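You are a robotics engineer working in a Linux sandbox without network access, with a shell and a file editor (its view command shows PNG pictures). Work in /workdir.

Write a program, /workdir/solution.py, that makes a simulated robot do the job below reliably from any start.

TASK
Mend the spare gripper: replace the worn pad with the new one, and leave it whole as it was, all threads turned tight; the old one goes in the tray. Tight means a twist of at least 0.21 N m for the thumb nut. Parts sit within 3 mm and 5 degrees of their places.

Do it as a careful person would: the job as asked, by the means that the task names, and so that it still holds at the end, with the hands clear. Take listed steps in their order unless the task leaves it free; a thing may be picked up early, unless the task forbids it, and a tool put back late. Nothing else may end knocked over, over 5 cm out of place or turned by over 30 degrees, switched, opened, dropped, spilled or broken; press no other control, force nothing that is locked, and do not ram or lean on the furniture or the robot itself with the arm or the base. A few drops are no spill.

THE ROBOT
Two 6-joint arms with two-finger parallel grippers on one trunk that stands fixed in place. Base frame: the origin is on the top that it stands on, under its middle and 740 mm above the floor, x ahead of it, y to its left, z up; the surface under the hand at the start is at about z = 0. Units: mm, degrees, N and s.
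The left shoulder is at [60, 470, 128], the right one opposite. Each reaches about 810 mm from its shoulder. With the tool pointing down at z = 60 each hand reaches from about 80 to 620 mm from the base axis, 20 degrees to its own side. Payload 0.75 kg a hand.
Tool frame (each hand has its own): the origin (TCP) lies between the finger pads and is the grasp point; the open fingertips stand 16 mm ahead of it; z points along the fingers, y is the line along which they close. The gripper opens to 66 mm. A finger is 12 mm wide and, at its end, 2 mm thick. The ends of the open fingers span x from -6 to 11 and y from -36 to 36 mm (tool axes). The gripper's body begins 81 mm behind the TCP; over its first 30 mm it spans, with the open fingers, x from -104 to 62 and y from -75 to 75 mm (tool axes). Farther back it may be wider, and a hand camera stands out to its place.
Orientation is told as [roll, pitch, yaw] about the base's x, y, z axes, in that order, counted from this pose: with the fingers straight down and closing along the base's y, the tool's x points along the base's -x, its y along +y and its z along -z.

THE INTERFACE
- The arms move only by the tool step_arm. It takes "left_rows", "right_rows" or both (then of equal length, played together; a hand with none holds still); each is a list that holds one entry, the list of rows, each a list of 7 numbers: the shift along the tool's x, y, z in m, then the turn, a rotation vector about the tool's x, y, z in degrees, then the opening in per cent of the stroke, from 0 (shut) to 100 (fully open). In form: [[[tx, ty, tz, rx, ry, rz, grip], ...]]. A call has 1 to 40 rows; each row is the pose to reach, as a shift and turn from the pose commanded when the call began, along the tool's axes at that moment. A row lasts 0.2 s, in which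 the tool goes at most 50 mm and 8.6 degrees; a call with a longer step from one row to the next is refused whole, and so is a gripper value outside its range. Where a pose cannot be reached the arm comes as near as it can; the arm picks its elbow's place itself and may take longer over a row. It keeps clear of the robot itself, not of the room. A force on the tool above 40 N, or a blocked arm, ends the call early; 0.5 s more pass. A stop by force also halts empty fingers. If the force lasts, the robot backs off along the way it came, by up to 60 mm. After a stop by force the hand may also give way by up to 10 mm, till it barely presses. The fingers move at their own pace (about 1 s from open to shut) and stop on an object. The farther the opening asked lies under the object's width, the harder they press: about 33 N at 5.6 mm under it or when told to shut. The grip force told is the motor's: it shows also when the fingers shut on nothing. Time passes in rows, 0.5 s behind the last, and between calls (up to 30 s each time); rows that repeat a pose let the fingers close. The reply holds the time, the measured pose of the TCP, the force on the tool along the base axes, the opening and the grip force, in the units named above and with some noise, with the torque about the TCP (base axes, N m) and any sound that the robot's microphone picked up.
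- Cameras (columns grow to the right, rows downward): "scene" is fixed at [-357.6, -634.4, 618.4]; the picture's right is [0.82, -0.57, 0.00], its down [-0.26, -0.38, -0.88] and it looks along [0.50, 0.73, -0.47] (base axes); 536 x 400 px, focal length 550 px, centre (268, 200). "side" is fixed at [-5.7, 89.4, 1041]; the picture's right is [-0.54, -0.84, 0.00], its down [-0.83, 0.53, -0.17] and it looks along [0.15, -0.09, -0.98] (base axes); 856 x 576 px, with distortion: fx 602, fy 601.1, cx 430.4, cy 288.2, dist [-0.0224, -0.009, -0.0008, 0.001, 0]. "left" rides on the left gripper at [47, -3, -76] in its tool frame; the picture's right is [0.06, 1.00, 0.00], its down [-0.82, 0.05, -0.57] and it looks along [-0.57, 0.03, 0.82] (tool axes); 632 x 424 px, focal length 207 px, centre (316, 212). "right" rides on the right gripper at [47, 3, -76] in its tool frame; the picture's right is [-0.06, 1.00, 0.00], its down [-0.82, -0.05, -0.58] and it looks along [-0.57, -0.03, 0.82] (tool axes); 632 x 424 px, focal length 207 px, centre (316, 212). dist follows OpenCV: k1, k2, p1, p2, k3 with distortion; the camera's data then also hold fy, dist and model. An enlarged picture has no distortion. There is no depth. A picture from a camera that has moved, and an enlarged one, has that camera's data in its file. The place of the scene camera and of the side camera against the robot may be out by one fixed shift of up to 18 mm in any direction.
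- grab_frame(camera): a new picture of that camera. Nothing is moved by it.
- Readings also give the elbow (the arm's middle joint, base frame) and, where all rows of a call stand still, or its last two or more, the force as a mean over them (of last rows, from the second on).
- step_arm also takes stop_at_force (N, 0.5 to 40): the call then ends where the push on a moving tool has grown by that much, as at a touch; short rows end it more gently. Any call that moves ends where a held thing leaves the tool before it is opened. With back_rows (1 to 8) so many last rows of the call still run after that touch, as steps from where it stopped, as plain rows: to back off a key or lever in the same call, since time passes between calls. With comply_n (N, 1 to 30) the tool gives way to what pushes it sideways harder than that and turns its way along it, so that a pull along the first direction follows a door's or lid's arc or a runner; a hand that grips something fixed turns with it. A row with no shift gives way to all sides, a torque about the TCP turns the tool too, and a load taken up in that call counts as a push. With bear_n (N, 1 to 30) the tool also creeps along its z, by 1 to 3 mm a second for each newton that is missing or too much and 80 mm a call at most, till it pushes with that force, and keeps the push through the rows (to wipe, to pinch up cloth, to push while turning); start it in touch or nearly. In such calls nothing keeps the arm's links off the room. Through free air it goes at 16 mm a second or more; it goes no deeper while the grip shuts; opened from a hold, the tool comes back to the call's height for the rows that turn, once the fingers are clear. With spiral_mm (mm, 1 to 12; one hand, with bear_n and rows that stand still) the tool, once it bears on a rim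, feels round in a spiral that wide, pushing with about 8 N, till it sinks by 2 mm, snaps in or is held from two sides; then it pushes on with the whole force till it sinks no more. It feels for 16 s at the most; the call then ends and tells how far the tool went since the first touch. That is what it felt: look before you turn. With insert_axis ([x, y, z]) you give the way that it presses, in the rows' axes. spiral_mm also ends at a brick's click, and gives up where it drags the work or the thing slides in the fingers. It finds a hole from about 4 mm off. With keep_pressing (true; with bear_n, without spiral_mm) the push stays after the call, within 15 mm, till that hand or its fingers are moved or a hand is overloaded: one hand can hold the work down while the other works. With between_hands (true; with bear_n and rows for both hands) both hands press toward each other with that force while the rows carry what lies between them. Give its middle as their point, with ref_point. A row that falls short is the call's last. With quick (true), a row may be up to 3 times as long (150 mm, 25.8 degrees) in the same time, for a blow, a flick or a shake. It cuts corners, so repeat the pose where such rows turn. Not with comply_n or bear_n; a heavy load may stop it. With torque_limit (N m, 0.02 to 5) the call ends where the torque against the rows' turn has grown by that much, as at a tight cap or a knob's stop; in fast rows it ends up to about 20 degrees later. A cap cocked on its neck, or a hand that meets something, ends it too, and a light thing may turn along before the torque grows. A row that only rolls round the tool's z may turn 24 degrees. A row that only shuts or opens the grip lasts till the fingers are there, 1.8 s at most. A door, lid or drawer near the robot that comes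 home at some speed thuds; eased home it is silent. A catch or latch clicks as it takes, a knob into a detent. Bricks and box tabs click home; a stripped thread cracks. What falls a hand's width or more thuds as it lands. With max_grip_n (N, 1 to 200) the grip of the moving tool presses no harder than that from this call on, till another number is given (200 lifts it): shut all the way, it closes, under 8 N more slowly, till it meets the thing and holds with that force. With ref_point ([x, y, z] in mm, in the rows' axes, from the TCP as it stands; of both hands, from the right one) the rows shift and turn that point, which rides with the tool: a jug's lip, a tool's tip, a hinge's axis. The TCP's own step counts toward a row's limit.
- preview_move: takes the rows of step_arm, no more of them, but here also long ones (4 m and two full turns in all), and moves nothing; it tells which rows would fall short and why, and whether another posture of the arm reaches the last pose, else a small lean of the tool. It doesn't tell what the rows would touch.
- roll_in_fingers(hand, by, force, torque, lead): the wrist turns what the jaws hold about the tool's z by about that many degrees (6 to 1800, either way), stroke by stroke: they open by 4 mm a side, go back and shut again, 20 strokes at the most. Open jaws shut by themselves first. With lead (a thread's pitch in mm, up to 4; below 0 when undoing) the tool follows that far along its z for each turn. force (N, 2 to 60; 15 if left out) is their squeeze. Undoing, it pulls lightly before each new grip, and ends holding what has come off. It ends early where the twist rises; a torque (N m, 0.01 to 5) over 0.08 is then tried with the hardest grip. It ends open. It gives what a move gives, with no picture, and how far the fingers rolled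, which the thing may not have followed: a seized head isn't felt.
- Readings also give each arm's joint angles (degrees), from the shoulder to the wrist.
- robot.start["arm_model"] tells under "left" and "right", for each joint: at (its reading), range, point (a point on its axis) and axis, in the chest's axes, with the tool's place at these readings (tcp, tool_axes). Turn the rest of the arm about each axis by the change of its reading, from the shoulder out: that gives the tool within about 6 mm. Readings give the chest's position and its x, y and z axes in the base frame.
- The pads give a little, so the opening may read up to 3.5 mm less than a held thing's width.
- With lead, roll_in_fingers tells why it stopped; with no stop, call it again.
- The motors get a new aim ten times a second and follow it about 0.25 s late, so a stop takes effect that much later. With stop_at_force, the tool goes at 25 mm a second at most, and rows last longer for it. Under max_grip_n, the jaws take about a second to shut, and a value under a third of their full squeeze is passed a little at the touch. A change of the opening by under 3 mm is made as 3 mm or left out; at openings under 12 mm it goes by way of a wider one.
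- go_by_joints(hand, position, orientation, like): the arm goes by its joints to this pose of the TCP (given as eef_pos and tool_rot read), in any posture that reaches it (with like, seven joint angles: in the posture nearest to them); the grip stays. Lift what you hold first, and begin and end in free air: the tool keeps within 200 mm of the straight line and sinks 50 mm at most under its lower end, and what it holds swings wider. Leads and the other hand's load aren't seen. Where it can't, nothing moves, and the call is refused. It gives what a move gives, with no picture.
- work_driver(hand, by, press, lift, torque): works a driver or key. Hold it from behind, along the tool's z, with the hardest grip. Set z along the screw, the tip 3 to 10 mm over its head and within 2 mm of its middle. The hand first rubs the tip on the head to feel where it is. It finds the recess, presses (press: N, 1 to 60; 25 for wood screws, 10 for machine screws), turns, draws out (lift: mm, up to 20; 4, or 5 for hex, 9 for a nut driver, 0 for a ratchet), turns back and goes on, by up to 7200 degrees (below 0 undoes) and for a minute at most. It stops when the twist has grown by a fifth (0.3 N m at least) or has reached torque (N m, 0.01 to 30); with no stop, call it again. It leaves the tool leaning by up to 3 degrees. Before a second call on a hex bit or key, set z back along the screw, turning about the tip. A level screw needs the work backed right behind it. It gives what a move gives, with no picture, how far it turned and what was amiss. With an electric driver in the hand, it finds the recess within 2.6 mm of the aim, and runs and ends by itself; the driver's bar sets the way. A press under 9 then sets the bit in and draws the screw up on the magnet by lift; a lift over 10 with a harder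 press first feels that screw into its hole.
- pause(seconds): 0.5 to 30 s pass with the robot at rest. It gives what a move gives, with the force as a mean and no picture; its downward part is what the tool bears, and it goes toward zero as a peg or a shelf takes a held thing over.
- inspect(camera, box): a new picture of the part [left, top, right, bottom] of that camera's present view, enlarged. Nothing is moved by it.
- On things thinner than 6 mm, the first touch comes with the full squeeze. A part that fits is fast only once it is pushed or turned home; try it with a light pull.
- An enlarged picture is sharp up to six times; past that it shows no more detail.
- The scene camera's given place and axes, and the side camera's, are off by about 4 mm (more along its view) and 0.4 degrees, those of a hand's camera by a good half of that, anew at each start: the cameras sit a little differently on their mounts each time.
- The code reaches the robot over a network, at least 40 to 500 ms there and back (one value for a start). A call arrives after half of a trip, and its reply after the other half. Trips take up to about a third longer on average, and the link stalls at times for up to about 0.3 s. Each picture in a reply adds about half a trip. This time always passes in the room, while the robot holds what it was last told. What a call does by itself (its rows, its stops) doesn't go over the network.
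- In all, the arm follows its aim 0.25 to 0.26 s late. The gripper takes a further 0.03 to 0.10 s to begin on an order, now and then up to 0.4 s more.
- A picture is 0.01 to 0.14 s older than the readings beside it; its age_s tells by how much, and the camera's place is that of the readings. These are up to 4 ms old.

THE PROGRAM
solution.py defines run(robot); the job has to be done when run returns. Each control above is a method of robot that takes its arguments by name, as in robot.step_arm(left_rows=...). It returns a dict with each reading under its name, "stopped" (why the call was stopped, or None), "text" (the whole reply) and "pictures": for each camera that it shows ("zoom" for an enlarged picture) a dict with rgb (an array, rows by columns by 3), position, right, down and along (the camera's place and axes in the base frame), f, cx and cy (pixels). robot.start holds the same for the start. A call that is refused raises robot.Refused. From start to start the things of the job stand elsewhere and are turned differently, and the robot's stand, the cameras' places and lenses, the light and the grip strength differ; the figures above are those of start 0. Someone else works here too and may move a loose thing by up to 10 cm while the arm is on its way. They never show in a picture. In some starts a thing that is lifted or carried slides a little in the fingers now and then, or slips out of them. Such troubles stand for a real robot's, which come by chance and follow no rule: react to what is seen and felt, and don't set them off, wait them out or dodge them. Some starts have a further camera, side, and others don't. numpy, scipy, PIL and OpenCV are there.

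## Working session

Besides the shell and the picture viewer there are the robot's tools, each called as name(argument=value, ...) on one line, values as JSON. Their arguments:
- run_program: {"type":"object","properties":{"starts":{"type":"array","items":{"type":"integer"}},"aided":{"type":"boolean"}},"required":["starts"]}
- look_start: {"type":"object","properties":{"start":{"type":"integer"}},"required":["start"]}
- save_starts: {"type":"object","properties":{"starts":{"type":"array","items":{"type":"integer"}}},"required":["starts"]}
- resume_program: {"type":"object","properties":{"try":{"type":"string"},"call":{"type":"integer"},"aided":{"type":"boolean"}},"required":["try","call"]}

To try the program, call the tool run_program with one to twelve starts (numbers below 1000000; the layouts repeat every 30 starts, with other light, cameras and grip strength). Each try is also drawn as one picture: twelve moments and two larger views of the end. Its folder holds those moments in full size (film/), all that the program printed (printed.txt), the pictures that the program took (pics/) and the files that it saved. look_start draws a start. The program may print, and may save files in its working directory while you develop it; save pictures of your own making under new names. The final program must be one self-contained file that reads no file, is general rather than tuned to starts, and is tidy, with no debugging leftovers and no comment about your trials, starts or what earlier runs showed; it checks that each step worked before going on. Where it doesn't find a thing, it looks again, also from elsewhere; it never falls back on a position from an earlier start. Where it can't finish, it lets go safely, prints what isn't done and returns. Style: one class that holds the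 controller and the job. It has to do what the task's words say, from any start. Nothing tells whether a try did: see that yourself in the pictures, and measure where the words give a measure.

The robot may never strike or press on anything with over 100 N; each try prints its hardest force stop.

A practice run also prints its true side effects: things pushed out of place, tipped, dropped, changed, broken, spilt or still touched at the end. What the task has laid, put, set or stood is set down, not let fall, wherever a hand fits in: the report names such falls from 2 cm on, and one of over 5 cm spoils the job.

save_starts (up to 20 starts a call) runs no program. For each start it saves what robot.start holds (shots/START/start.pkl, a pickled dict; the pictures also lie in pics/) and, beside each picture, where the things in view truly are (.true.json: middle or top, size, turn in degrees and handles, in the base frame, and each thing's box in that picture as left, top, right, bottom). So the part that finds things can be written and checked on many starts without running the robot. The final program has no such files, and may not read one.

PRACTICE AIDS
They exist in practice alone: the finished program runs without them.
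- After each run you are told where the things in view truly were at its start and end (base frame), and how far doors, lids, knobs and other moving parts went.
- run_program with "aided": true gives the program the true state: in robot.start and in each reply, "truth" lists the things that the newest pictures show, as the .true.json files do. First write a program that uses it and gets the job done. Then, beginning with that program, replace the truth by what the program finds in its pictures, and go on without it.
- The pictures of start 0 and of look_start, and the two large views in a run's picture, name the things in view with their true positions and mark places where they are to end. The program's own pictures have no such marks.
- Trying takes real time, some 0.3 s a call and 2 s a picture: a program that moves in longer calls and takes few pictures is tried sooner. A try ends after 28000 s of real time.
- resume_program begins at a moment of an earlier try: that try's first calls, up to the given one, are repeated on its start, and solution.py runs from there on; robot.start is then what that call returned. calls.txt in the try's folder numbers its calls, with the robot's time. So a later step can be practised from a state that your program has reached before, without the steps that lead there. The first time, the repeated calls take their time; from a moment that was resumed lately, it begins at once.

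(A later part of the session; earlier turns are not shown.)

```bash
cd /workdir && cat src/a_geom.py src/c_arm.py
```

```text
"""Mend the spare gripper: swap its worn pad for the new one.

Lengths are in mm and angles in degrees; a pose is a 4 x 4 matrix in the base frame.
The arms' readings are off by millimetres and degrees, so every part is located by fitting
its known shape to a hand camera's picture, and the hand moves relative to what it has seen.
"""
import itertools

import cv2
import numpy as np
from scipy.ndimage import gaussian_filter1d, map_coordinates
from scipy.optimize import least_squares
from scipy.spatial import ConvexHull
from scipy.spatial.transform import Rotation


# ---------------------------------------------------------------- poses

def pose(position=(0, 0, 0), turn=(0, 0, 0)):
    """The pose at a position, turned by a rotation vector or matrix."""
    T = np.eye(4)
    T[:3, :3] = turn if np.ndim(turn) == 2 else cv2.Rodrigues(np.radians(np.asarray(turn, float)))[0]
    T[:3, 3] = position
    return T


def level(position, yaw=0.0):
    return pose(position, (0, 0, yaw))


def inv(T):
    return pose(-T[:3, :3].T @ T[:3, 3], T[:3, :3].T)


def apply(T, points):
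    return np.asarray(points, float) @ T[:3, :3].T + T[:3, 3]


def rotvec(R):
    return Rotation.from_matrix(R[:3, :3]).as_rotvec(degrees=True)


def gap(A, B):
    """The shift and turn that lead from pose B to pose A."""
    return np.r_[A[:3, 3] - B[:3, 3], rotvec(A[:3, :3] @ B[:3, :3].T)]


def twist(v, centre):
    """The small motion v (shift, turn) about a centre."""
    return pose(centre + v[:3], v[3:]) @ pose(-centre)


def yaw_of(T):
    return np.degrees(np.arctan2(-T[0, 1], T[1, 1]))


def tilt_of(T):
    return np.degrees(np.arccos(np.clip(T[2, 2], -1, 1)))


def raised(T, height):
    return pose((0, 0, height)) @ T


def at_height(T, z):
    return raised(T, z - T[2, 3])


def eased(count):
    """Steps from 0 to 1 that begin and end gently."""
    t = np.linspace(0, 1, count + 1)
    return t * t * (3 - 2 * t)


DOWN = pose(turn=(0, 180, 0))


def downward(position, yaw):
    """The tool pose with the fingers straight down."""
    return level(position, yaw) @ DOWN


# ---------------------------------------------------------------- shapes

PAINTS = {"blue": (19, 45, 80), "brass": (100, 72, 25), "orange": (165, 80, 20), "brown": (72, 54, 40),
          "red": (130, 30, 27), "table": (118, 103, 84), "steel": (120, 112, 106), "dark": (46, 42, 40),
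          "black": (28, 25, 23), "finger": (30, 26, 22), "unknown": (0, 0, 0)}
PAINT = {name: i for i, name in enumerate(PAINTS)}
NO_POINTS = np.zeros((0, 3))


def hull(points, paint, edges=(), radius=0.0):
    """A convex solid. Its outline is looked for along edges, (start, end) pairs that are rounded by a radius."""
    points = np.asarray(points, float)
    samples, ways, radii = [NO_POINTS], [NO_POINTS], []
    for (a, b), r in zip(np.asarray(edges, float), np.broadcast_to(radius, len(edges))):
        length = np.linalg.norm(b - a)
        n = int(np.clip(length / 1.3, 1, 50))
        samples.append(a + np.outer((np.arange(n) + 0.5) / n, b - a))
        ways.append(np.tile((b - a) / length, (n, 1)))
        radii += [r] * n
    return {"planes": np.unique(ConvexHull(points).equations.round(6), axis=0), "paint": PAINT[paint],
            "corners": points, "samples": np.vstack(samples), "ways": np.vstack(ways), "radii": np.array(radii)}


def box(xs, ys, zs, paint, radius=0.0, traced=True):
    """A box whose edges are rounded by a radius."""
    core = np.sort([xs, ys, zs], axis=1) + np.array([radius, -radius])
    corners = np.array([(x, y, z) for x in core[0] for y in core[1] for z in core[2]])
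    edges = [(corners[i], corners[i | bit]) for i in range(8) for bit in (1, 2, 4) if not i & bit]
    if radius:
        outward = np.sign(corners - corners.mean(axis=0))[:, None] * np.vstack([np.eye(3), (1 - np.eye(3)) / 2 ** 0.5])
        corners = (corners[:, None] + radius * outward).reshape(-1, 3)
    return hull(corners, paint, edges if traced else (), radius)


def cylinder(x, y, radius, zs, paint, traced=True):
    angles = np.linspace(0, 2 * np.pi, 48 if radius > 6 else 16, endpoint=False)
    rims = [np.c_[x + radius * np.cos(angles), y + radius * np.sin(angles), z + 0 * angles] for z in zs]
    edges = [(rim[i - 1], rim[i]) for rim in rims for i in range(len(rim))]
    sides = [[(x + hair, y + hair, z) for z in zs] for hair in (-0.01, 0.01)]
    return hull(np.vstack(rims), paint, *([edges + sides, [0] * len(edges) + [radius] * 2] if traced else []))


def moved(solids, T):
    back = inv(T)
    return [dict(s, planes=s["planes"] @ back, corners=apply(T, s["corners"]), samples=apply(T, s["samples"]),
                 ways=s["ways"] @ T[:3, :3].T) for s in solids]


def points_on(solids):
    return np.vstack([points for s in solids for points in (s["corners"], s["samples"][::4])])


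def above(solids, z):
    """The corners of what stands of upright solids above a height."""
    return [dict(corners=np.maximum(s["corners"], (-np.inf, -np.inf, z))) for s in solids
            if s["corners"][:, 2].max() > z]


def pad_shape(paint):
    """A pad with its T-shaped tenon towards -y."""
    return [box((-20, 20), (-10, 10), (0, 52), paint, 2.0), box((-7, 7), (-16, -10), (0, 24), paint),
            box((-13, 13), (-23, -16), (0, 24.5), paint, 0.5)]


# A part's origin is on its underside. "seat" is its place in the spare gripper's frame, whose origin is on the table
# under the stud of the worn jaw, with y towards the other jaw. "entry" above the seat, its "nose" meets the jaw.
# It is gripped at "grip" with the tool at one of "yaws" and the fingertips "bite" beyond that (tool axes).
# "rests" are the turns in which it can lie on the table; "area" bounds its silhouette (mm^2).
# Turned by "twin" about its middle it has the same outline, and only its "holes" (y, radius) tell the two apart.
PAD = {"size": (40, 20, 52), "middle": (0, -2, 25), "area": (450, 3800),
       "seat": (0, 50, 62), "entry": 26, "nose": (0, -19, 0), "grip": (0, 0, 37), "bite": (0, 0, 5),
       "yaws": (90, -90, 0, 180),
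       "rests": [(0, 0, 0), (-90, 0, 0), (90, 0, 0), (115, 0, 0), (0, 90, 0), (0, -90, 0), (180, 0, 0)]}
PARTS = {
    "worn pad": dict(PAD, shape=pad_shape("brown"), colour="brown"),
    "new pad": dict(PAD, shape=pad_shape("orange"), colour="orange"),
    "keeper": {"shape": [box((-18, 18), (-26, 38), (0, 10), "blue")], "colour": "blue",
               "size": (36, 64, 10), "middle": (0, 6, 5), "area": (400, 3500),
               "seat": (0, 0, 88), "entry": 20, "nose": (0, 0, 0), "grip": (0, 6, 5), "bite": (0, 0, 1.5),
               "yaws": (90, -90), "rests": [(0, 0, 0)], "holes": [(0, 4.5), (-17, 3.5)], "twin": (0, 0, 180)},
    "nut": {"shape": [cylinder(0, 0, 14.7, (6.6, 17.5), "brass"), cylinder(0, 0, 8.5, (0, 6.6), "brass")],
            "colour": "brass", "size": (30, 30, 17.5), "middle": (0, 0, 12), "area": (300, 1300),
            "seat": (0, 0, 98), "entry": 10, "nose": (0, 0, 0), "grip": (0, 0, 12), "bite": (2.8, 0, 4),
            "yaws": range(-180, 180, 30), "rests": [(0, 0, 0), (43, 0, 0), (90, 0, 0), (180, 0, 0)],
            "holes": [(0, 4.8)], "twin": (180, 0, 0)},
    "tray": {"shape": [box((-65, 65), (-55, 55), (0, 30), "red", 5.0)], "colour": "red",
             "middle": (0, 0, 15), "area": (4000, 24000), "rests": [(0, 0, 0)]},
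}
TRAY_WALLS = [box((-65, 65), (-55, 55), (0, 4), "red"),
              *(box(xs, ys, (0, 30), "red") for side in (-1, 1) for xs, ys in (
                  ((-65, 65), (side * 51, side * 55)), ((side * 61, side * 65), (-55, 55))))]
SPAN = 196
OTHER_JAW = level((0, SPAN, 0), 180)
JAW = [box((-20, 20), (-26, 26.3), (56, 88), "steel", 0.5), box((-17.5, 17.5), (26, 60), (56, 62), "steel", traced=False),
       *(box((side * inner, side * 20), ys, (62, 88), "steel") for side in (-1, 1)
         for inner, ys in ((13.3, (26.3, 35)), (7.3, (35, 40)))),
       cylinder(0, 0, 3.9, (88, 108), "steel", False), cylinder(0, -17, 3, (88, 95), "steel", False)]
BODY = [box((-50, 50), (-52, SPAN + 52), (0, 9), "black"), box((-35.5, 35.5), (-30, SPAN + 30), (9, 56), "dark", 3.0),
        box((22, 33.5), (-28, SPAN + 28), (56, 58), "steel"), box((-22, -33.5), (-28, SPAN + 28), (56, 58), "steel")]
TABLE = [box((-1500, 1500), (-1500, 1500), (-20, 0), "table", traced=False)]
LOW_THINGS = box((-1500, 1500), (-1500, 1500), (-20, 45), "unknown", traced=False)
ROBOT = ([cylinder(0, 0, 52, (0, 65), "steel", False), cylinder(0, 0, 38, (0, 130), "unknown", False),
          cylinder(-5, 0, 28, (0, 400), "unknown", False)]
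         + [cylinder(60, y, r, (0, z), "unknown", False) for y in (-470, 470) for r, z in ((112, 30), (80, 170))])
LEAFLET = [hull([(x, y, z) for y in (-212, 212) for x, z in ((0, 0), (134, 266), (195, 0))], "unknown")]

PITCH, THREAD = 1.25, 8.0         # the nut's rise for a turn, and in all
JAW_MIDDLE = np.array([0, 30, 90.0])
GROUND_SHAPE = (70, 121)
GROUND = np.array([(x, y, 0.0) for x in range(-40, 660, 10) for y in range(-600, 610, 10)])

STROKE = 66.0
TIP = np.array([3.1, 0, 16])      # the middle of the fingertips' edge in the tool frame


def seated(names):
    return [s for name in names for s in moved(PARTS[name]["shape"], pose(PARTS[name]["seat"]))]


def rig_shape(names):
    """The spare gripper with the named parts on its worn jaw."""
    return BODY + JAW + seated(names) + moved(JAW + seated(("nut", "keeper", "new pad")), OTHER_JAW)


def resting(name, turn, spot=(0, 0, 0), yaw=0.0):
    """The pose of a part that lies on a spot in one of its rests."""
    part, T = PARTS[name], level((0, 0, 0), yaw) @ pose(turn=turn)
    lowest = min(apply(T, s["corners"])[:, 2].min() for s in part["shape"])
    return pose(np.subtract(spot, (*apply(T, part["middle"])[:2], lowest))) @ T


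def tumbled(name, place):
    """Poses of a part with its middle at a place, turned every way that looks different."""
    tilts = np.arange(0, 91 if name == "keeper" else 181, 22.5)
    spins = [1 if name == "nut" else max(round(16 * np.sin(np.radians(tilt))), 1) for tilt in tilts]
    return [level(place, yaw) @ pose(turn=(0, tilt, 0)) @ level((0, 0, 0), 360 * k / count)
            @ pose(np.negative(PARTS[name]["middle"]))
            for tilt, count in zip(tilts, spins) for k in range(count)
            for yaw in np.arange(0, 1 if name == "nut" and tilt % 180 == 0 else 360, 22.5)]


def middle_of(name, T):
    return apply(T, PARTS[name]["middle"])


def grasp(name, yaw=90, tilt=0):
    """A tool pose for gripping a part, in the part's frame."""
    return level(PARTS[name]["grip"], yaw) @ pose(turn=(0, 180 + tilt, 0)) @ pose(PARTS[name]["bite"] - TIP)


def finger_gap(name, hold):
    """How wide a part is between the fingers in a grasp."""
    return PARTS[name]["size"][np.abs(hold[:3, 1]).argmax()]


def finger_shape(opening):
    """What the fingers hide from their camera, in the tool frame."""
    blade = [(10, -0.5, 17), (-3, -0.5, 17), (10, 2.8, 17), (-3, 2.8, 17), (21, 3.5, -25), (21, 22, -25),
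             (-33, 7, -54), (-33, 35, -54), (20, 7, -54), (20, 35, -54)]
    knuckle = [(x, y, z) for x in (-27, 30) for y in (7.5, 34) for z in (-47, -70)]
    return [hull((np.array(points) + (0, opening / 2, 0)) * (1, side, 1), "finger")
            for side in (-1, 1) for points in (blade, knuckle)]


def fingertip_shape(opening):
    """The exact ends of the fingers, in the tool frame."""
    corners = np.array([(8.3, 0, 16), (-1.75, 0, 16.1), (8.3, 1.62, 16), (-1.75, 1.62, 16.1),
                        (11.3, 9.2, 0), (-7.2, 1.5, 0), (11.3, 1.5, 0), (-7.2, 9.2, 0)]) + (0, opening / 2, 0)
    return [hull(tip, "finger", tip[[[0, 1], [2, 4], [1, 5]]]) for tip in (corners, corners * (1, -1, 1))]


def hand_points(opening):
    """Points on the side of the gripper that faces the work, in the tool frame."""
    def grid(xs, ys, z):
        return [(x, y, z) for x in np.linspace(*xs, 9) for y in np.linspace(*ys, 7)]
    finger = [(x, side * (opening / 2 + y), z) for side in (-1, 1) for z, xs, ys in (
        (16, (-2, 8.5), (0, 2)), (8, (-5, 10), (1, 6)), (0, (-8, 12), (2, 9)), (-16, (-15, 17), (4, 16)),
        (-32, (-22, 21), (6, 23)), (-50, (-30, 28), (8, 32))) for x in xs for y in ys]
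    return np.array(finger + grid((-45, 40), (-76, 76), -78) + grid((-105, -45), (-36, 36), -80)
                    + grid((40, 68), (-24, 24), -66), float)


def clears_table(goal, opening):
    """Whether the hand points down at a pose, and keeps off the table."""
    points = hand_points(opening)
    return goal[2, 2] < -0.6 and (apply(goal, points)[:, 2] > np.where(points[:, 2] < -20, 12, 1.5)).all()


def clearance(points, solids):
    """A lower bound of the distance between points and solids; below zero where they overlap."""
    return min((points @ s["planes"][:, :3].T + s["planes"][:, 3]).max(axis=1).min() for s in solids)



# ---------------------------------------------------------------- the controller and the job

HANDS = ("left", "right")
JOINTS = [0, 1, 3, 4, 5, 6]
FRICTION = np.array([0.3, 0.5, 0.45, 0.1, 0.12, 0.35])    # about how far each joint stops short of its aim
ZERO_SPREAD = np.array([1.0, 1.5, 1.5, 2.5, 2.5, 2.5])    # about how far each joint's reading is off
ROW_LIMITS = (48, 8.3)                                    # the longest shift and turn in one row
SWEEP = 300                                               # the wrist's turn in one stroke
TWIST = 0.3                                               # N m beyond the wrist's friction; 0.21 count as tight
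STANDOFF = 48                                             # from how far the hand looks before it grips
OUTLOOKS = {hand: [downward((x, side * y, z), side * yaw) for x, y, z, yaw in (
    (220, 340, 330, 0), (300, 180, 340, 0), (150, 190, 350, 0), (230, 130, 320, 0), (60, 260, 350, 0),
    (220, 130, 300, -90), (330, 330, 340, -90))] for hand, side in zip(HANDS, (1, -1))}


class Trouble(Exception):
    """A step did not work."""


class Mender:
    def __init__(self, robot):
        self.robot, self.now = robot, dict(robot.start)
        self.chest = pose(self.now["chest position"], Rotation.from_matrix(self.now["chest axes"]).as_matrix().T)
        self.model = self.now["arm_model"]
        self.zero = {hand: np.zeros(6) for hand in HANDS}
        self.lead = {hand: np.array([-FRICTION, FRICTION]) for hand in HANDS}
        self.aim = {hand: self.angles(hand) for hand in HANDS}
        self.opening = {hand: STROKE for hand in HANDS}
        self.lens = self.now["pictures"]
        self.mount = {hand: inv(self.reading(hand)) @ camera_pose(self.lens[hand]) for hand in HANDS}
        self.gauged, self.sightings = set(), []
        self.rig, self.main, self.leaflet, self.free = None, None, [], None
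        self.on_rig, self.loose, self.held = ["worn pad", "keeper", "nut"], {}, {}
        self.active, self.sure, self.rise, self.tight = "right", True, 0.0, False

    def call(self, control, **arguments):
        try:
            reply = getattr(self.robot, control)(**arguments)
        except self.robot.Refused as refusal:
            raise Trouble(f"{control} was refused: {refusal}") from refusal
        self.now.update(reply)
        return reply

    # ------------------------------------------------------------ kinematics

    def forward(self, hand, angles):
        """The tool's pose at joint angles, and its shift and turn for a degree of each joint."""
        model, T, hinges = self.model[hand], self.chest, []
        for j, angle in zip(JOINTS, angles):
            axis, point = np.divide(model["axis"][j], np.linalg.norm(model["axis"][j])), np.array(model["point"][j])
            hinges.append((T[:3, :3] @ axis, apply(T, point)))
            T = T @ twist(np.r_[0, 0, 0, axis * (angle - model["at"][j])], point)
        T = T @ pose(model["tcp"], Rotation.from_matrix(model["tool_axes"]).as_matrix().T)
        axes, points = np.array(hinges).transpose(1, 0, 2)
        return T, np.hstack([np.radians(np.cross(axes, T[:3, 3] - points)), axes]).T

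    def solve(self, hand, goal, angles):
        """The joint angles near the given ones that put the tool at a pose, or None."""
        for _ in range(25):
            T, J = self.forward(hand, angles)
            miss = gap(goal, T)
            if np.abs(miss).max() < 2e-3:
                return angles
            step = np.linalg.lstsq(J, miss, rcond=None)[0]
            angles = angles + step / max(1, np.abs(step).max() / 25)
        return None

    def in_range(self, hand, angles, margin=2.0):
        if angles is None:
            return False
        low, high = np.array(self.model[hand]["range"])[JOINTS].T
        read = angles - self.zero[hand]
        return bool(((read > low + margin) & (read < high - margin)).all())

    def reading(self, hand):
        turn = Rotation.from_euler("xyz", self.now[hand + "_tool_rot"], degrees=True).as_matrix()
        return pose(self.now[hand + "_eef_pos"], turn) @ DOWN

    def angles(self, hand):
        """The joint angles as read, to more digits than the reply gives."""
        rough = np.array(self.now[hand + "_joint angles"])[JOINTS]
        fine = self.solve(hand, self.reading(hand), rough)
        return rough if fine is None else fine

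    def tool(self, hand):
        """The true pose of the tool."""
        return self.forward(hand, self.angles(hand) + self.zero[hand])[0]

    def path(self, hand, angles, goal, pace):
        """True joint angles along the straight way to a pose, at most pace mm apart; None if it is out of reach."""
        start = self.forward(hand, angles)[0]
        turn = goal[:3, :3] @ start[:3, :3].T
        yaw = np.degrees(np.arctan2(turn[1, 0] - turn[0, 1], turn[0, 0] + turn[1, 1]))
        shift, lean = goal[:3, 3] - start[:3, 3], rotvec(level((0, 0, 0), -yaw)[:3, :3] @ turn)
        for yaw in (yaw, yaw - np.copysign(360, yaw)):
            count = int(1.5 * max(np.linalg.norm(shift) / pace, np.linalg.norm([*lean, yaw]) / 7.5)) + 1
            path = [angles]
            for t in eased(count)[1:]:
                T = level(start[:3, 3] + t * shift, t * yaw) @ pose(turn=t * lean) @ pose(turn=start[:3, :3])
                path.append(self.solve(hand, T, path[-1]))
                if not self.in_range(hand, path[-1], 0.5):
                    break
            else:
        return None

    # ------------------------------------------------------------ moving

    def play(self, hand, aims, **options):
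        """Send joint aims as rows; returns why the call was stopped, or None."""
        aims = list(aims)
        while aims:
            aim, rows = self.aim[hand], []
            first = last = self.forward(hand, aim)[0]
            while aims and len(rows) < 40 and not (rows and np.linalg.norm(rows[-1][3:]) > 150):
                T = self.forward(hand, aims[0])[0]
                if (np.linalg.norm(gap(T, last).reshape(2, 3), axis=1) > ROW_LIMITS).any():
                    aims.insert(0, (aim + aims[0]) / 2)
                else:
                    aim, last, step = aims.pop(0), T, inv(first) @ T
                    rows.append([*step[:3, 3] / 1000, *rotvec(step)])
            stopped = self.send(hand, rows, aim, **options)
            if stopped:
                return stopped
        return None

    def send(self, hand, rows, aim, **options):
        """Make one call of rows that ends at a joint aim, and check that what the hand held is still there."""
        rows = [[*map(float, row), 100 * self.opening[hand] / STROKE] for row in rows]
        stopped = self.call("step_arm", **{hand + "_rows": [rows]}, **options)["stopped"]
        self.active, self.aim[hand] = hand, aim
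        if not stopped and np.linalg.norm(gap(self.forward(hand, aim)[0], self.reading(hand))[:3]) > 28:
            stopped = "it did not get where it was sent"
        if stopped or "bear_n" in options:
            self.take_up(hand)
        if hand in self.held and not self.holding(hand):
            raise Trouble(f"the {self.held.pop(hand)[0]} has slipped out of the fingers")
        return stopped

    def holding(self, hand):
        name, in_hand = self.held[hand]
        return self.now[hand + "_opening"] > min(finger_gap(name, inv(in_hand)) - 6, 15)

    def take_up(self, hand):
        """Go on from where the robot's own routine or stop has left the arm."""
        self.aim[hand] = self.angles(hand)
        self.lead[hand] -= self.lead[hand].mean(axis=0)

    def follow(self, hand, path, **options):
        """Run through true joint angles, aiming beyond them by what each joint's friction takes."""
        back, ahead = self.lead[hand]
        ways = np.clip(np.diff(path, axis=0) * (len(path) - 1) / 0.05, -1, 1)
        for k in np.flatnonzero(~ways.any(axis=1)):
            ways[k] = ways[max(k - 1, 0)]
        aims = list(path[1:] - self.zero[hand] + (ahead + back) / 2 + ways * (ahead - back) / 2)
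        return self.play(hand, aims + aims[-1:], **options), ways[-1]

    def run_free(self, hand, path):
        """Follow a path through free air, and learn from where the joints come to rest."""
        stopped, way = self.follow(hand, path)
        if stopped:
            raise Trouble(f"the {hand} arm was stopped: {stopped}")
        short = np.clip(path[-1] - self.zero[hand] - self.angles(hand), -0.5, 0.5)
        self.lead[hand] += short * abs(way) * (0.4 + 0.2 * np.array([-way, way]))

    def way_to(self, hand, goal, pace):
        path = self.path(hand, self.angles(hand) + self.zero[hand], goal, pace)
        if path is None:
            raise Trouble(f"the {hand} hand cannot reach {goal[:3, 3].round()}")
        return path

    def move(self, hand, goal, pace=40.0):
        self.run_free(hand, self.way_to(hand, goal, pace))

    def settle(self, hand, goal, point=TIP, side=0.6, height=1.2, lean=0.9):
        """Bring a point of the tool close to its goal; the wrist, which sticks least, does the fine part."""
        for _ in range(8):
            angles = self.angles(hand) + self.zero[hand]
            T, J = self.forward(hand, angles)
            J[:3] += np.radians(np.cross(J[3:].T, T[:3, :3] @ point)).T
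            miss = gap(goal @ pose(point), T @ pose(point))
            if np.hypot(*miss[:2]) < side and abs(miss[2]) < height and np.abs(miss[3:]).max() < lean:
                return
            step = np.r_[0, 0, 0, np.linalg.solve(J[[0, 1, 5], 3:], miss[[0, 1, 5]])]
            rest = miss - J @ step
            if abs(rest[2]) > height or np.abs(rest[3:]).max() > 0.9 * lean:
                step = np.linalg.solve(J, miss)
                step[:3] *= abs(step[:3]) > 0.12
                step[3:] = np.linalg.solve(J[[0, 1, 5], 3:], (miss - J[:, :3] @ step[:3])[[0, 1, 5]])
            step[3:] *= abs(step[3:]) > (0.18 * side, 0.18 * side, 0.4 * lean)
            # A joint cannot make a very small step, so the wrist first goes a little the other way.
            run_up = np.r_[0, 0, 0, -np.sign(step[3:]) * np.maximum(0.6 - abs(step[3:]), 0)] * (abs(step) < 0.35)
            self.run_free(hand, angles + np.array([0 * step, run_up, run_up, step] if run_up.any() else [0 * step, step]))

    def bearing(self, hand):
        """The upward force on the tool."""
        return self.now[hand + "_wrist_force"][2]

    def down(self, hand):
        """Straight down, in the tool's axes."""
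        return (-self.tool(hand)[2, :3]).tolist()

    def sink(self, hand, floor, force):
        """Let the shoulder alone lower the tool, which keeps it on its line, to a height or until it bears a force."""
        angles = self.angles(hand)
        drop = -1 / self.forward(hand, angles + self.zero[hand])[1][2, 1]
        aim = angles + self.lead[hand].mean(axis=0)
        aim[1] = self.aim[hand][1] + np.clip((aim[1] - self.aim[hand][1]) * np.sign(drop), 0, None) * np.sign(drop)
        for _ in range(int(max(self.tool(hand)[2, 3] - floor, 0) / 1.3) + 6):
            if self.tool(hand)[2, 3] < floor or self.bearing(hand) > force:
                break
            aim = aim + 1.3 * drop * np.eye(6)[1]
            if self.play(hand, [aim], stop_at_force=15):
                break

    def lower(self, hand, goal, force):
        """Go straight down to just above a pose, and on until the tool bears a force."""
        if not self.follow(hand, self.way_to(hand, raised(goal, 2), 4), stop_at_force=15)[0]:
            self.sink(hand, goal[2, 3] - 10, force)

    def roll(self, hand, by, step=24, **options):
        """Turn the tool about its own axis, clockwise as seen from above."""
        count = max(int(np.ceil(abs(by) / step)), 1)
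        aim = self.aim[hand] + np.r_[np.zeros(5), by * self.roll_sign(hand)]
        return self.send(hand, [[0, 0, 0, 0, 0, by * k / count] for k in range(1, count + 1)], aim, **options)

    def roll_sign(self, hand):
        return np.sign(np.dot(self.model[hand]["axis"][6], self.model[hand]["tool_axes"][2]))

    def set_fingers(self, hand, opening, **options):
        self.opening[hand] = opening
        self.play(hand, [self.aim[hand]] * 2, **options)
        return self.now[hand + "_opening"]
```

```bash
cd /workdir && cat src/b_vis.py src/d_see.py
```

```text
# ---------------------------------------------------------------- pictures
# A view is a picture with its camera's f, cx, cy and pose, and with "mask": what stands in front of the lens.

SHADE = np.eye(3, dtype=np.float32) - 0.2     # weighs a change of hue above one of brightness
PAINT_TONES = np.log(np.array(list(PAINTS.values())) + 10.0) @ SHADE


def camera_pose(picture):
    axes = np.column_stack([picture["right"], picture["down"], picture["along"]])
    return pose(picture["position"], Rotation.from_matrix(axes).as_matrix())


def project(view, points):
    seen = apply(inv(view["pose"]), points)
    return seen[..., :2] / np.maximum(seen[..., 2:], 1.0) * view["f"] + (view["cx"], view["cy"])


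def rays(view, pixels):
    """The lines of sight through pixels, scaled to a depth of 1."""
    flat = (np.asarray(pixels, float) - (view["cx"], view["cy"])) / view["f"]
    return np.concatenate([flat, np.ones_like(flat[..., :1])], axis=-1) @ view["pose"][:3, :3].T


def at_level(view, pixel, z):
    """Where the line of sight through a pixel comes down to the height z."""
    eye, way = view["pose"][:3, 3], rays(view, pixel)
    return eye + way * (z - eye[2]) / min(way[2], -1e-3)


def cast(view, pixels, solids):
    """Depth, paint and index of the first solid behind each pixel."""
    eye, ways = view["pose"][:3, 3], rays(view, pixels)
    depth, paint, index = np.full(len(ways), np.inf), np.full(len(ways), PAINT["unknown"]), np.full(len(ways), -1)
    for i, solid in enumerate(solids):
        normals = solid["planes"][:, :3]
        slope = ways @ normals.T
        reach = -(normals @ eye + solid["planes"][:, 3]) / np.where(slope == 0, 1e-12, slope)
        near = np.where(slope < 0, reach, -np.inf).max(axis=1)
        hit = (near < np.where(slope >= 0, reach, np.inf).min(axis=1)) & (near > 0) & (near < depth)
        depth[hit], paint[hit], index[hit] = near[hit], solid["paint"], i
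    return depth, paint, index


def colour_mask(view, colour):
    tone = np.log(cv2.GaussianBlur(view["rgb"].astype(np.float32), (0, 0), 0.8) + 10)
    warm, yellow, bright = tone[..., 0] - tone[..., 1], tone[..., 1] - tone[..., 2], tone.mean(axis=2)
    beige = (abs(warm - 0.11) < 0.12) & (yellow > 0.11) & (yellow < 0.32) & (bright > 4.15)
    if beige.mean() > 0.08:     # the table tells the camera's colour cast and exposure
        warm, yellow, bright = (a - np.median(a[beige]) + b for a, b in ((warm, 0.11), (yellow, 0.19), (bright, 4.75)))
    glare = (bright > 5.05) & (yellow > 0.25) & (yellow > warm + 0.24)
    return {"blue": (warm < -0.22) & (yellow < -0.17),
            "brass": (warm < 0.44) & (yellow > 1.7 * warm) & ((warm > 0.08) & (yellow > 0.42) | glare),
            "orange": (warm > 0.45) & (yellow > 0.5),
            "red": (warm > 0.5) & (yellow < 0.36),
            "brown": (warm > 0.19) & (warm < 0.5) & (yellow > 0.14) & (yellow < 0.42) & (bright < 4.45),
            "table": (abs(warm - 0.11) < 0.08) & (yellow > 0.12) & (yellow < 0.31) & (bright > 3.9),
            "white": (abs(warm - 0.04) < 0.1) & (abs(yellow + 0.01) < 0.1) & (bright > 4.45)}[colour]


def centroid(mask):
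    moments = cv2.moments(mask.astype(np.uint8))
    return np.array([moments["m10"], moments["m01"]]) / moments["m00"] + 0.5


def patches(view, mask, ground, z, least, most):
    """The patches of a mask that measure least to most mm^2 if they are z above the ground, as (place, mask)."""
    for cleaning in (cv2.MORPH_CLOSE, cv2.MORPH_OPEN):
        mask = cv2.morphologyEx(mask.astype(np.uint8), cleaning, np.ones((3, 3), np.uint8))
    count, labels, stats, middles = cv2.connectedComponentsWithStats(mask)
    found = []
    for i in np.flatnonzero(stats[1:, cv2.CC_STAT_AREA] > 25) + 1:
        pixel = middles[i] + 0.5
        depth = min(cast(view, pixel[None], ground)[0][0], 3000)
        place = at_level(view, pixel, max(view["pose"][2, 3] + depth * rays(view, pixel)[2], 0) + z)
        seen = apply(inv(view["pose"]), place)
        area = stats[i, cv2.CC_STAT_AREA] * seen[2] ** 3 / np.linalg.norm(seen) / view["f"] ** 2
        if least < area < most and (np.abs(place[:2]) < (700, 560)).all():
            found.append((place, labels == i))
    return sorted(found, key=lambda patch: -patch[1].sum())


def crossing(views, pixels):
    """The point nearest to the lines of sight through a pixel of each view."""
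    ways = [rays(view, pixel) for view, pixel in zip(views, pixels)]
    across = [np.eye(3) - np.outer(way, way) / (way @ way) for way in ways]
    return np.linalg.solve(sum(across), sum(A @ view["pose"][:3, 3] for A, view in zip(across, views)))


def on_ground(view, mask, points):
    """Which points fall on a mask of the picture, clear of the fingers."""
    pixels = np.floor(project(view, points)).astype(int)
    inside = (pixels >= 0).all(axis=1) & (pixels < mask.shape[::-1]).all(axis=1)
    pixels[~inside] = 0
    mask = mask & ~silhouette(view, view["mask"])
    return inside & (apply(inv(view["pose"]), points)[:, 2] > 1) & mask[pixels[:, 1], pixels[:, 0]]


def outline(view, solids, others):
    """The visible outline points of solids: place, normal in the picture, and the step in tone across them."""
    eye, points, ways, owner = view["pose"][:3, 3], [], [], []
    for i, solid in enumerate(solids):
        P, D = solid["samples"], solid["ways"]
        out = np.cross(D, P - eye)
        out *= np.sign(((P - solid["corners"].mean(axis=0)) * out).sum(axis=1, keepdims=True))
        points.append(P + solid["radii"][:, None] * out / (np.linalg.norm(out, axis=1, keepdims=True) + 1e-9))
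        ways.append(D)
        owner.append(np.full(len(P), i))
    points, ways, owner = np.vstack(points), np.vstack(ways), np.concatenate(owner)
    depth, pixels = apply(inv(view["pose"]), points)[:, 2], project(view, points)
    along = project(view, points + ways) - pixels
    length = np.linalg.norm(along, axis=1)
    keep = ((depth > 20) & (length * depth / view["f"] > 0.25) & (pixels > 4).all(axis=1)
            & (pixels < np.subtract(view["rgb"].shape[1::-1], 5)).all(axis=1))
    points, owner, depth, pixels = points[keep], owner[keep], depth[keep], pixels[keep]
    normals = along[keep][:, ::-1] * (-1, 1) / length[keep, None]
    aside = normals * (0.7 * view["f"] / depth)[:, None]
    (d0, paint0, own0), (d1, paint1, own1) = (cast(view, pixels + s * aside, solids + others + view["mask"])
                                              for s in (-1, 1))
    keep = (((own0 == owner) ^ (own1 == owner)) & (paint0 != paint1) & (np.maximum(paint0, paint1) < PAINT["unknown"])
            & (np.where(own0 == owner, d1, d0) > depth - 2.5))
    return points[keep], normals[keep], (PAINT_TONES[paint1] - PAINT_TONES[paint0])[keep]


def find_edges(view, pixels, normals, steps, reach):
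    """How far along its normal each expected step in tone shows in the picture, and how clearly (0 to 1)."""
    offsets = np.arange(-reach - 3, reach + 3.1, 0.5)
    line = pixels[:, None] + normals[:, None] * offsets[:, None] - 0.5
    rgb = view["rgb"].astype(np.float32) + 10
    profile = np.mean([cv2.remap(rgb, (line + w * normals[:, None, ::-1] * (1, -1)).astype(np.float32), None,
                                 cv2.INTER_LINEAR, borderMode=cv2.BORDER_REPLICATE) for w in (-1.2, 0, 1.2)], axis=0)
    weights = (steps / (steps ** 2).sum(axis=1, keepdims=True)) @ SHADE
    rise = 2 * gaussian_filter1d((np.log(profile) * weights[:, None]).sum(axis=2), 2.0, axis=1, order=1)
    score = np.minimum(rise, 0.25) * np.exp(-0.5 * (offsets / (0.9 * reach)) ** 2) + 0.01 * rise
    rows, best = np.arange(len(pixels)), score[:, 6:-6].argmax(axis=1) + 6
    # The logarithm pulls an edge to its dark side, so the place is taken from the plain values.
    weights = weights / profile[rows, best]
    slope = gaussian_filter1d((profile * weights[:, None]).sum(axis=2), 2.0, axis=1, order=1)
    strength = rise[rows, best]
    for _ in range(5):
        best = best + np.sign(slope[rows, best + 1] - slope[rows, best - 1]).astype(int) * (
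            np.maximum(slope[rows, best + 1], slope[rows, best - 1]) > slope[rows, best])
    a, b, c = (slope[rows, best + k] for k in (-1, 0, 1))
    clear = (strength > 0.03) & (b >= a) & (b >= c)
    fine = 0.25 * (a - c) / np.where(clear, a - 2 * b + c - 1e-9, -np.inf)
    return offsets[best] + fine, clear * np.minimum(strength / 0.12, 1)


def fit(views, solids, guess, others, spread, centre, reach, slack=0.0):
    """Fit a shape's pose to its outline in views; returns the pose and the share of the outline that was found.

    The guess is trusted to within spread (shifts and turns about centre, in the shape's axes), the cameras' places
    to within slack, and edges are first looked for reach mm to either side.
    """
    def placed(w, index):
        return pose(w[6:].reshape(-1, 3)[index] if slack else (0, 0, 0)) @ guess @ twist(w[:6], centre)

    def misses(w):
        return np.concatenate([(project(views[index], apply(placed(w, index), points)) * normals).sum(axis=1) - found
                               for index, points, normals, found, *_ in seen])

    centre, spread = np.asarray(centre, float), np.r_[spread, [slack] * 3 * len(views) if slack else []]
    v, share = np.zeros(len(spread)), 0.0
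    for shrink in (1, 0.7, 0.45, 0.28, 0.16, 0.1, 0):
        seen = []
        for index, view in enumerate(views):
            T = placed(v, index)
            points, normals, steps = outline(view, moved(solids, T), others)
            if len(points):
                scale = view["f"] / apply(inv(view["pose"]) @ T, centre)[2]
                pixels, wide = project(view, points), float(np.clip(np.round(reach * shrink * scale), 3, 80))
                offsets, clear = find_edges(view, pixels, normals, steps, wide)
                seen.append((index, apply(inv(T), points), normals, (pixels * normals).sum(axis=1) + offsets, clear,
                             np.full(len(points), wide), np.full(len(points), max(1.5, 0.5 * scale))))
        if sum(len(s[1]) for s in seen) < 20:
            return guess, 0.0
        clear, wide, close = (np.concatenate([s[k] for s in seen]) for k in (4, 5, 6))
        for k in range(5):
            miss = misses(v)
            J = np.stack([(misses(v + 1e-3 * e) - miss) / 1e-3 for e in np.eye(len(v))], axis=1)
            soft = np.maximum(wide / 2.5 * 0.75 ** k, 0.6 * close)
            weight = clear / (1 + (miss / soft) ** 2) ** 2 / (3 * soft) ** 2
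            v = v - np.linalg.solve(J.T @ (J * weight[:, None]) + np.diag(spread ** -2.0),
                                    J.T @ (weight * miss) + v / spread ** 2)
        share = float(np.mean((clear > 0) & (np.abs(misses(v)) < close)))
    return guess @ twist(v[:6], centre), share


def silhouette(view, solids):
    mask = np.zeros(view["rgb"].shape[:2], np.uint8)
    for solid in solids:
        if apply(inv(view["pose"]), solid["corners"])[:, 2].max() < 1:
            continue
        pixels = np.clip(project(view, solid["corners"]) - 0.5, -40000, 40000)
        cv2.fillConvexPoly(mask, cv2.convexHull(np.round(pixels * 8).astype(np.int32)), 1, shift=3)
    return mask > 0


def overlap(a, b):
    return (a & b).sum() / max((a | b).sum(), 1)


def match_patch(view, name, patch, turns, others):
    """Shift each pose level until the part's silhouette lies on a patch; returns (overlap, pose) for each."""
    free = ~silhouette(view, view["mask"] + above(others, middle_of(name, turns[0])[2])) | patch
    left, top, width, height = cv2.boundingRect(patch.astype(np.uint8))
    rim = max(width, height) // 2 + 5
    window = np.s_[max(top - rim, 0):top + height + rim, max(left - rim, 0):left + width + rim]
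    view = dict(view, rgb=view["rgb"][window], cx=view["cx"] - window[1].start, cy=view["cy"] - window[0].start)
    free, patch, matches = free[window], patch[window], []
    for T in turns:
        place = middle_of(name, T)
        goal = at_level(view, centroid(patch), place[2])
        for _ in range(3):
            T = pose(goal - place) @ T
            shown = silhouette(view, [dict(corners=apply(T, s["corners"])) for s in PARTS[name]["shape"]]) & free
            place = at_level(view, centroid(shown), place[2]) if shown.any() else goal
        matches.append((overlap(shown, patch), T))
    return matches


def holes_missed(view, name, T):
    """The share of a part's holes, at a pose, where the picture shows the part's plain face instead."""
    part, free = PARTS[name], ~silhouette(view, view["mask"])
    eye = apply(inv(T), view["pose"][:3, 3]) - part["middle"]
    z = part["size"][2] * (eye[2] > 0)
    mouths = [cylinder(0, y, radius, (z - 0.1, z), "unknown", False) for y, radius in part["holes"]]
    holes, body = (silhouette(view, moved(solids, T)) & free for solids in (mouths, part["shape"]))
    if abs(eye[2]) < 0.7 * np.linalg.norm(eye) or not (holes.any() and body.any()):
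        return 0.0
    tone = np.log(view["rgb"] + 10.0)
    return np.mean(np.abs(tone[holes] - np.median(tone[body], axis=0)).mean(axis=1) < 0.15)


def right_way(views, name, T):
    """A part's pose, or its twin if the holes say so."""
    if "twin" not in PARTS[name]:
        return T
    twin = T @ twist(np.r_[0, 0, 0, PARTS[name]["twin"]], np.array(PARTS[name]["middle"]))
    own, other = (np.mean([holes_missed(view, name, at) for view in views]) for at in (T, twin))
    return twin if other < 0.7 * own - 0.02 else T


def ranked(scored):
    """Tuples that begin with a score, best first."""
    return sorted(scored, key=lambda entry: -entry[0])

    # ------------------------------------------------------------ looking

    def hand_view(self, hand, picture):
        """A hand camera's picture as a view, with the camera at its true pose."""
        fingers = finger_shape(self.now[hand + "_opening"])
        return self.posed(dict(picture, hand=hand, angles=self.angles(hand), fingers=fingers))

    def posed(self, view):
        tool = self.forward(view["hand"], view["angles"] + self.zero[view["hand"]])[0]
        return dict(view, tool=tool, pose=tool @ self.mount[view["hand"]], mask=moved(view["fingers"], tool))

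    def look(self, hand):
        return self.hand_view(hand, self.call("grab_frame", camera=hand)["pictures"][hand])

    def zoom(self, hand, solids, margin=10.0):
        """An enlarged view of solids, with a margin in mm around them."""
        view = dict(self.lens[hand], pose=self.tool(hand) @ self.mount[hand])
        corners = np.vstack([s["corners"] for s in solids])
        pixels, size = project(view, corners), np.array(view["rgb"].shape[1::-1])
        depth = max(apply(inv(view["pose"]), corners)[:, 2].mean(), 50)
        half = size / 2 * np.clip(((np.ptp(pixels, axis=0) + 2 * margin * view["f"] / depth) / size).max(), 1 / 6, 1)
        middle = np.clip((pixels.min(axis=0) + pixels.max(axis=0)) / 2, half, size - half)
        frame = [int(round(edge)) for edge in (*(middle - half), *(middle + half))]
        return self.hand_view(hand, self.call("inspect", camera=hand, box=frame)["pictures"]["zoom"])

    def gauge_camera(self, hand):
        """Find where the camera really sits on the hand, from the open fingertips."""
        tips = fingertip_shape(self.now[hand + "_opening"])
        view = dict(self.zoom(hand, moved(tips, self.tool(hand))), mask=[])
        guesses = [pose(depth * view["pose"][:3, 2]) @ view["tool"] for depth in (0, -4, 4, -8, 8)]
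        tool, share = max((fit([view], tips, guess, TABLE, np.repeat([3, 0.35], 3), TIP, 7) for guess in guesses),
                          key=lambda fitted: fitted[1])
        if share > 0.85:
            self.mount[hand] = inv(tool) @ view["pose"]
            self.gauged.add(hand)

    def gauge_joints(self, view, rig):
        """Find by how much the joints' readings are off, from this and all earlier sightings of the spare gripper."""
        def unpack(x):
            return dict(zip(HANDS, x[:12].reshape(2, 6))), level((*x[12:14], 0), x[14])

        def misses(x):
            zero, frame = unpack(x)
            seen = [gap(self.forward(hand, angles + zero[hand])[0] @ T @ pose(JAW_MIDDLE), frame @ pose(JAW_MIDDLE))
                    / np.repeat([1, 0.25], 3) / (0.3 + np.linalg.norm(apply(T, JAW_MIDDLE)) / 150)
                    for hand, angles, T in self.sightings]
            return np.concatenate([*seen, x[:6] / ZERO_SPREAD, x[6:12] / ZERO_SPREAD])

        self.sightings.append((view["hand"], view["angles"], inv(view["tool"]) @ rig))
        first = np.r_[self.zero["left"], self.zero["right"], rig[:2, 3], yaw_of(rig)]
        self.zero, self.rig = unpack(least_squares(misses, first, loss="soft_l1", f_scale=2.0).x)

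    def find_rig(self, view):
        """The spare gripper's pose in a wide view, told by its two brass nuts and its one orange pad; or None."""
        nuts = [place for place, _ in patches(view, colour_mask(view, "brass"), TABLE, 112, *PARTS["nut"]["area"])]
        orange, best = colour_mask(view, "orange"), (0.6, None)
        for worn, sound in itertools.permutations(nuts, 2):
            way = sound - worn
            guess = level((*(worn + sound)[:2] / 2, 0), np.degrees(np.arctan2(-way[0], way[1]))) @ pose((0, -SPAN / 2, 0))
            pads = [silhouette(view, moved(seated(["new pad"]), T)) for T in (guess, guess @ OTHER_JAW)]
            worn_share, sound_share = ((orange & pad).sum() / max(pad.sum(), 1) for pad in pads)
            if abs(np.linalg.norm(way) - SPAN) < 35 and sound_share > worn_share + 0.2:
                rig, share = fit([view], rig_shape(self.on_rig), guess, TABLE, (15, 15, 15, 3, 3, 3), (0, SPAN / 2, 110), 12)
                best = max(best, (share, rig), key=lambda found: found[0])
        return best[1]

    def sight_rig(self, hand, doubt=1.0):
        """The spare gripper's pose as this hand sees it now, with the wide and the close view that show it."""
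        shape, others = rig_shape(self.on_rig), TABLE + self.leaflet + self.loose_shapes()
        for doubt in (doubt, 4.0):
            views = [self.with_load(self.look(hand))]
            rig, share = fit(views, shape, self.rig, others, doubt * np.repeat([4, 1], 3), JAW_MIDDLE, 6 * doubt)
            if share > 0.6:
                views.append(self.with_load(self.zoom(hand, moved(JAW + seated(("nut", "new pad")), rig), 15)))
                rig, share = fit(views, shape, rig, others, np.repeat([2, 0.7], 3), JAW_MIDDLE, 2)
                if share > 0.6:
                    self.review(views[0])
                    return rig, views
        raise Trouble("the spare gripper is not to be seen")

    def with_load(self, view):
        """The view with what the hand holds counted as standing in front of the lens."""
        if view["hand"] not in self.held:
            return view
        name, in_hand = self.held[view["hand"]]
        return dict(view, mask=view["mask"] + moved(PARTS[name]["shape"], view["tool"] @ in_hand))

    def traces(self, view, name, share=1.0):
        """Where at least a share of a thing may show in a wide view, by its colour, as (place, patch)."""
        part, known = PARTS[name], self.obstacles(name)
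        colours = ("brown", "orange", "brass") if name == "worn pad" else (part["colour"],)
        alike = [s for s in known if s["paint"] in map(PAINT.get, colours)]
        taken = cv2.dilate(silhouette(view, alike + view["mask"]).astype(np.uint8), np.ones((5, 5), np.uint8)) > 0
        ground = TABLE + [s for s in known if s["paint"] != PAINT["unknown"] and name != "tray"]
        found = patches(view, colour_mask(view, part["colour"]) & ~taken, ground, part["middle"][2],
                        share * part["area"][0], part["area"][1])
        return [(place, patch) for place, patch in found
                if clearance(np.linspace(view["pose"][:3, 3], place, 30), ROBOT + self.leaflet) > 0]

    def find(self, view, name):
        """The likeliest rough poses of a thing that rests on the table, from a wide view, best first."""
        found, rig = [], moved(rig_shape(self.on_rig), self.rig)
        for (_, patch), rest in itertools.product(self.traces(view, name), PARTS[name]["rests"]):
            turns = [resting(name, rest, yaw=yaw) for yaw in range(0, 360, 15)]
            matches = ranked(match_patch(view, name, patch, turns, self.obstacles(name)))
            opposite = [m for m in matches if "pad" in name and np.linalg.norm(gap(m[1], matches[0][1])[3:]) > 100]
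            found += [(score - 0.04 * any(rest), T) for score, T in matches[:1] + opposite[:1]
                      if clearance(middle_of(name, T)[None] * (1, 1, 0) + (0, 0, 5), rig) > 4]
        return [T for score, T in ranked(found) if score > 0.6][:6]

    def refine(self, views, name, guess, lean):
        """Fit a loose thing to close views; returns how well it shows there (0 to 1), and its pose."""
        stand = level(middle_of(name, guess))
        T, share = fit(views, moved(PARTS[name]["shape"], inv(stand) @ guess), stand, TABLE + self.obstacles(name),
                       (6, 6, 4, lean, lean, 10), (0, 0, 0), 7, slack=1.0 * (len(views) > 1))
        T = right_way(views, name, T @ inv(stand) @ guess)
        return share * np.mean([self.covers(view, name, T) for view in views]), T

    def sight(self, hand, name):
        """See from where the hand is how a loose thing lies now; tells whether it was found."""
        wide, known, shape = self.with_load(self.look(hand)), self.loose.pop(name), PARTS[name]["shape"]
        guesses = [(T, 0.3, 1.0) for T in self.find(wide, name)]
        if name != "tray" and self.showing(wide, name, known, PARTS[name]["colour"]) > 0.5:
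            near = [g for g in guesses if np.linalg.norm(middle_of(name, g[0]) - middle_of(name, known)) < 40]
            guesses = [(known, 2.5, 0.9)] + near
        if guesses:
            view, found = self.with_load(self.zoom(hand, moved(shape, guesses[0][0]), 14)), []
            for guess, lean, trust in guesses:
                score, T = self.refine([view], name, guess, lean)
                afloat = points_on(moved(shape, T))[:, 2].min() - points_on(moved(shape, guess))[:, 2].min()
                found.append((score * trust * np.exp(-(afloat / 7) ** 2), T))
            score, T = ranked(found)[0]
            if score > 0.45:
                self.loose[name] = T
        return name in self.loose

    def locate(self, hand, name, place):
        """Look from three sides how a part lies at a place, on whatever it may be; tells whether it is there."""
        eyes, seen = [], []
        for T in self.viewpoints(hand, place):
            eye = (T @ self.mount[hand])[:3, 3]
            if len(seen) < 3 and len(eyes) < len(seen) + 2 and all(
                    np.linalg.norm(eye - other) > 70 for other in eyes) and self.go_to(hand, T):
                eyes.append(eye)
                view = self.look(hand)
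                near = [trace for trace in self.traces(view, name, 0.25) if np.linalg.norm(trace[0] - place) < 70]
                for spot, patch in near[:1]:
                    seen.append((view, patch, self.zoom(hand, [dict(corners=spot + [[-25], [25]])], 20)))
        score, T = self.make_out(name, *zip(*seen)) if len(seen) > 1 else (0, None)
        if score > 0.4:
            self.loose[name] = T
        return name in self.loose

    def make_out(self, name, views, masks, close):
        """The pose of a part that wide views show as patches, fitted to close views, and how well it shows there."""
        found = [(0, T) for T in tumbled(name, crossing(views, map(centroid, masks)))]
        for view, patch in zip(views, masks):
            matches = match_patch(view, name, patch, [T for _, T in found], self.obstacles(name))
            found = ranked((a + b, T) for (a, _), (b, T) in zip(found, matches))[:len(found) // 3 + 30]
        guesses = [(T, 0.3, 1.0) for T in self.find(views[-1], name)]
        seat = self.rig @ pose(PARTS[name]["seat"])
        if np.linalg.norm(middle_of(name, seat) - middle_of(name, found[0][1])) < 25:
            guesses.append((raised(seat, THREAD * (name == "nut")), 0.3, 1.0))
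        for _, T in found:
            if len(guesses) < 24 and all(np.linalg.norm(gap(T, other)[3:]) > 30 for other, lean, _ in guesses if lean > 1):
                guesses.append((T, 10, 0.9))
        fits, around = [], TABLE + self.obstacles(name)
        for guess, lean, trust in guesses:
            score, T = self.refine(close, name, self.refine(close, name, guess, lean)[1], lean)
            afloat = clearance(points_on(moved(PARTS[name]["shape"], T)), around)
            fits.append((score * trust * (0.7 + 0.3 * np.exp(-(afloat / 4) ** 2)), T))
            if len(fits) > 7 and ranked(fits)[0][0] > 0.75:
                break
        return ranked(fits)[0]

    def note(self, name, views):
        """Remember a thing's place on the table from the nearest view that shows it; tells whether one did."""
        found = [(-np.linalg.norm(view["pose"][:3, 3] - T[:3, 3]), T) for view in views
                 for T in self.find(view, name)[:1]]
        if found:
            self.loose[name] = ranked(found)[0][1]
        return bool(found)

    def showing(self, view, name, T, colour):
        """How much of a thing's silhouette at a pose has a colour (0 to 1); 0.5 if the view cannot tell."""
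        hiding = view["mask"] + above(self.obstacles(name), middle_of(name, T)[2])
        shown = silhouette(view, moved(PARTS[name]["shape"], T)) & ~silhouette(view, hiding)
        return colour_mask(view, colour)[shown].mean() if shown.sum() > 200 else 0.5

    def review(self, view):
        """Catch up with loose things that a wide view shows to have moved."""
        for name, T in list(self.loose.items()):
            if self.showing(view, name, T, "table") > 0.7:
                del self.loose[name]
                self.note(name, [view])

    def at_seat(self, view, rig, name):
        """Whether a view shows a part at its seat on the jaw."""
        part, seat = PARTS[name], rig @ pose(PARTS[name]["seat"])
        others = TABLE + moved(rig_shape([other for other in self.on_rig if other != name]), rig)
        T, share = fit([view], part["shape"], seat, others, (0.5, 0.5, 3, 1.5, 1.5, 1.5), (0, 0, 0), 3)
        return share > 0.55 and np.abs(gap(T, seat)).max() < 2.5

    def covers(self, view, name, T):
        """How well a part at a pose accounts for its colour in the picture (0 to 1)."""
        shown, known = silhouette(view, moved(PARTS[name]["shape"], T)), self.obstacles(name)
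        coloured = colour_mask(view, PARTS[name]["colour"])
        near = cv2.dilate(shown.astype(np.uint8), np.ones((41, 41), np.uint8)) > 0
        alike = silhouette(view, [s for s in known if s["paint"] == PAINT[PARTS[name]["colour"]]])
        hidden = silhouette(view, view["mask"] + above(known, middle_of(name, T)[2]))
        free = near & (shown | ~alike) & (coloured | ~hidden)
        return overlap(shown & free, coloured & free)

    def sight_held(self, hand):
        """Measure how the part sits in the fingers, where it may have slid down; tells whether that worked."""
        name, in_hand = self.held[hand]
        shape, pinched, best = PARTS[name]["shape"], np.abs(in_hand[1, :3]) > 0.7, (0.6, None)
        view = self.zoom(hand, moved(shape, self.tool(hand) @ in_hand), 13)
        spread = np.r_[np.where(pinched, 0.6, 3), np.where(pinched, 5, 1.5)]
        for doubt, slide in itertools.product((1, 3), (0, 4, 8, 12, 16, -4, -8)):
            T, share = fit([view], shape, raised(view["tool"] @ in_hand, -slide), TABLE + self.obstacles(),
                           spread * doubt, apply(inv(in_hand), TIP), 3 * doubt)
            best = max(best, (share, T), key=lambda fitted: fitted[0])
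            if best[0] > (0.9 if doubt == 1 else 0.75):
                break
        self.sure = best[1] is not None
        if self.sure:
            self.held[hand] = name, inv(view["tool"]) @ right_way([view], name, best[1])
        return self.sure

    def find_leaflet(self, views):
        """The leaflet's board, from where its white meets the table."""
        white = np.any([on_ground(view, colour_mask(view, "white"), GROUND) for view in views], axis=0)
        white &= (GROUND[:, 0] > self.rig[0, 3] + 55) & (GROUND[:, 0] < 620)
        white = cv2.morphologyEx(white.reshape(GROUND_SHAPE).astype(np.uint8), cv2.MORPH_OPEN, np.ones((2, 2), np.uint8))
        points, best = GROUND[white.ravel() > 0], (12, [])
        for yaw in range(-40, 41, 2) if len(points) else ():
            ahead, aside = apply(level((0, 0, 0), -yaw), points).T[:2]
            foot = np.sort(ahead)[min(3, len(ahead) - 1)]
            edge = aside[ahead < foot + 20]
            edge = max((edge[(edge >= end) & (edge < end + 430)] for end in edge), key=len)
            board = level((0, 0, 0), yaw) @ pose((foot - 8, (edge.min() + edge.max()) / 2, 0))
            best = max(best, (len(edge), moved(LEAFLET, board)), key=lambda found: found[0])
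        return best[1]

    def loose_shapes(self, *but):
        return [s for name, T in self.loose.items() if name not in but
                for s in moved(TRAY_WALLS if name == "tray" else PARTS[name]["shape"], T)]

    def obstacles(self, *but):
        """All that stands on the table, except the named parts."""
        on_rig = [name for name in self.on_rig if name not in but]
        return ROBOT + self.leaflet + moved(rig_shape(on_rig), self.rig) + self.loose_shapes(*but)
```

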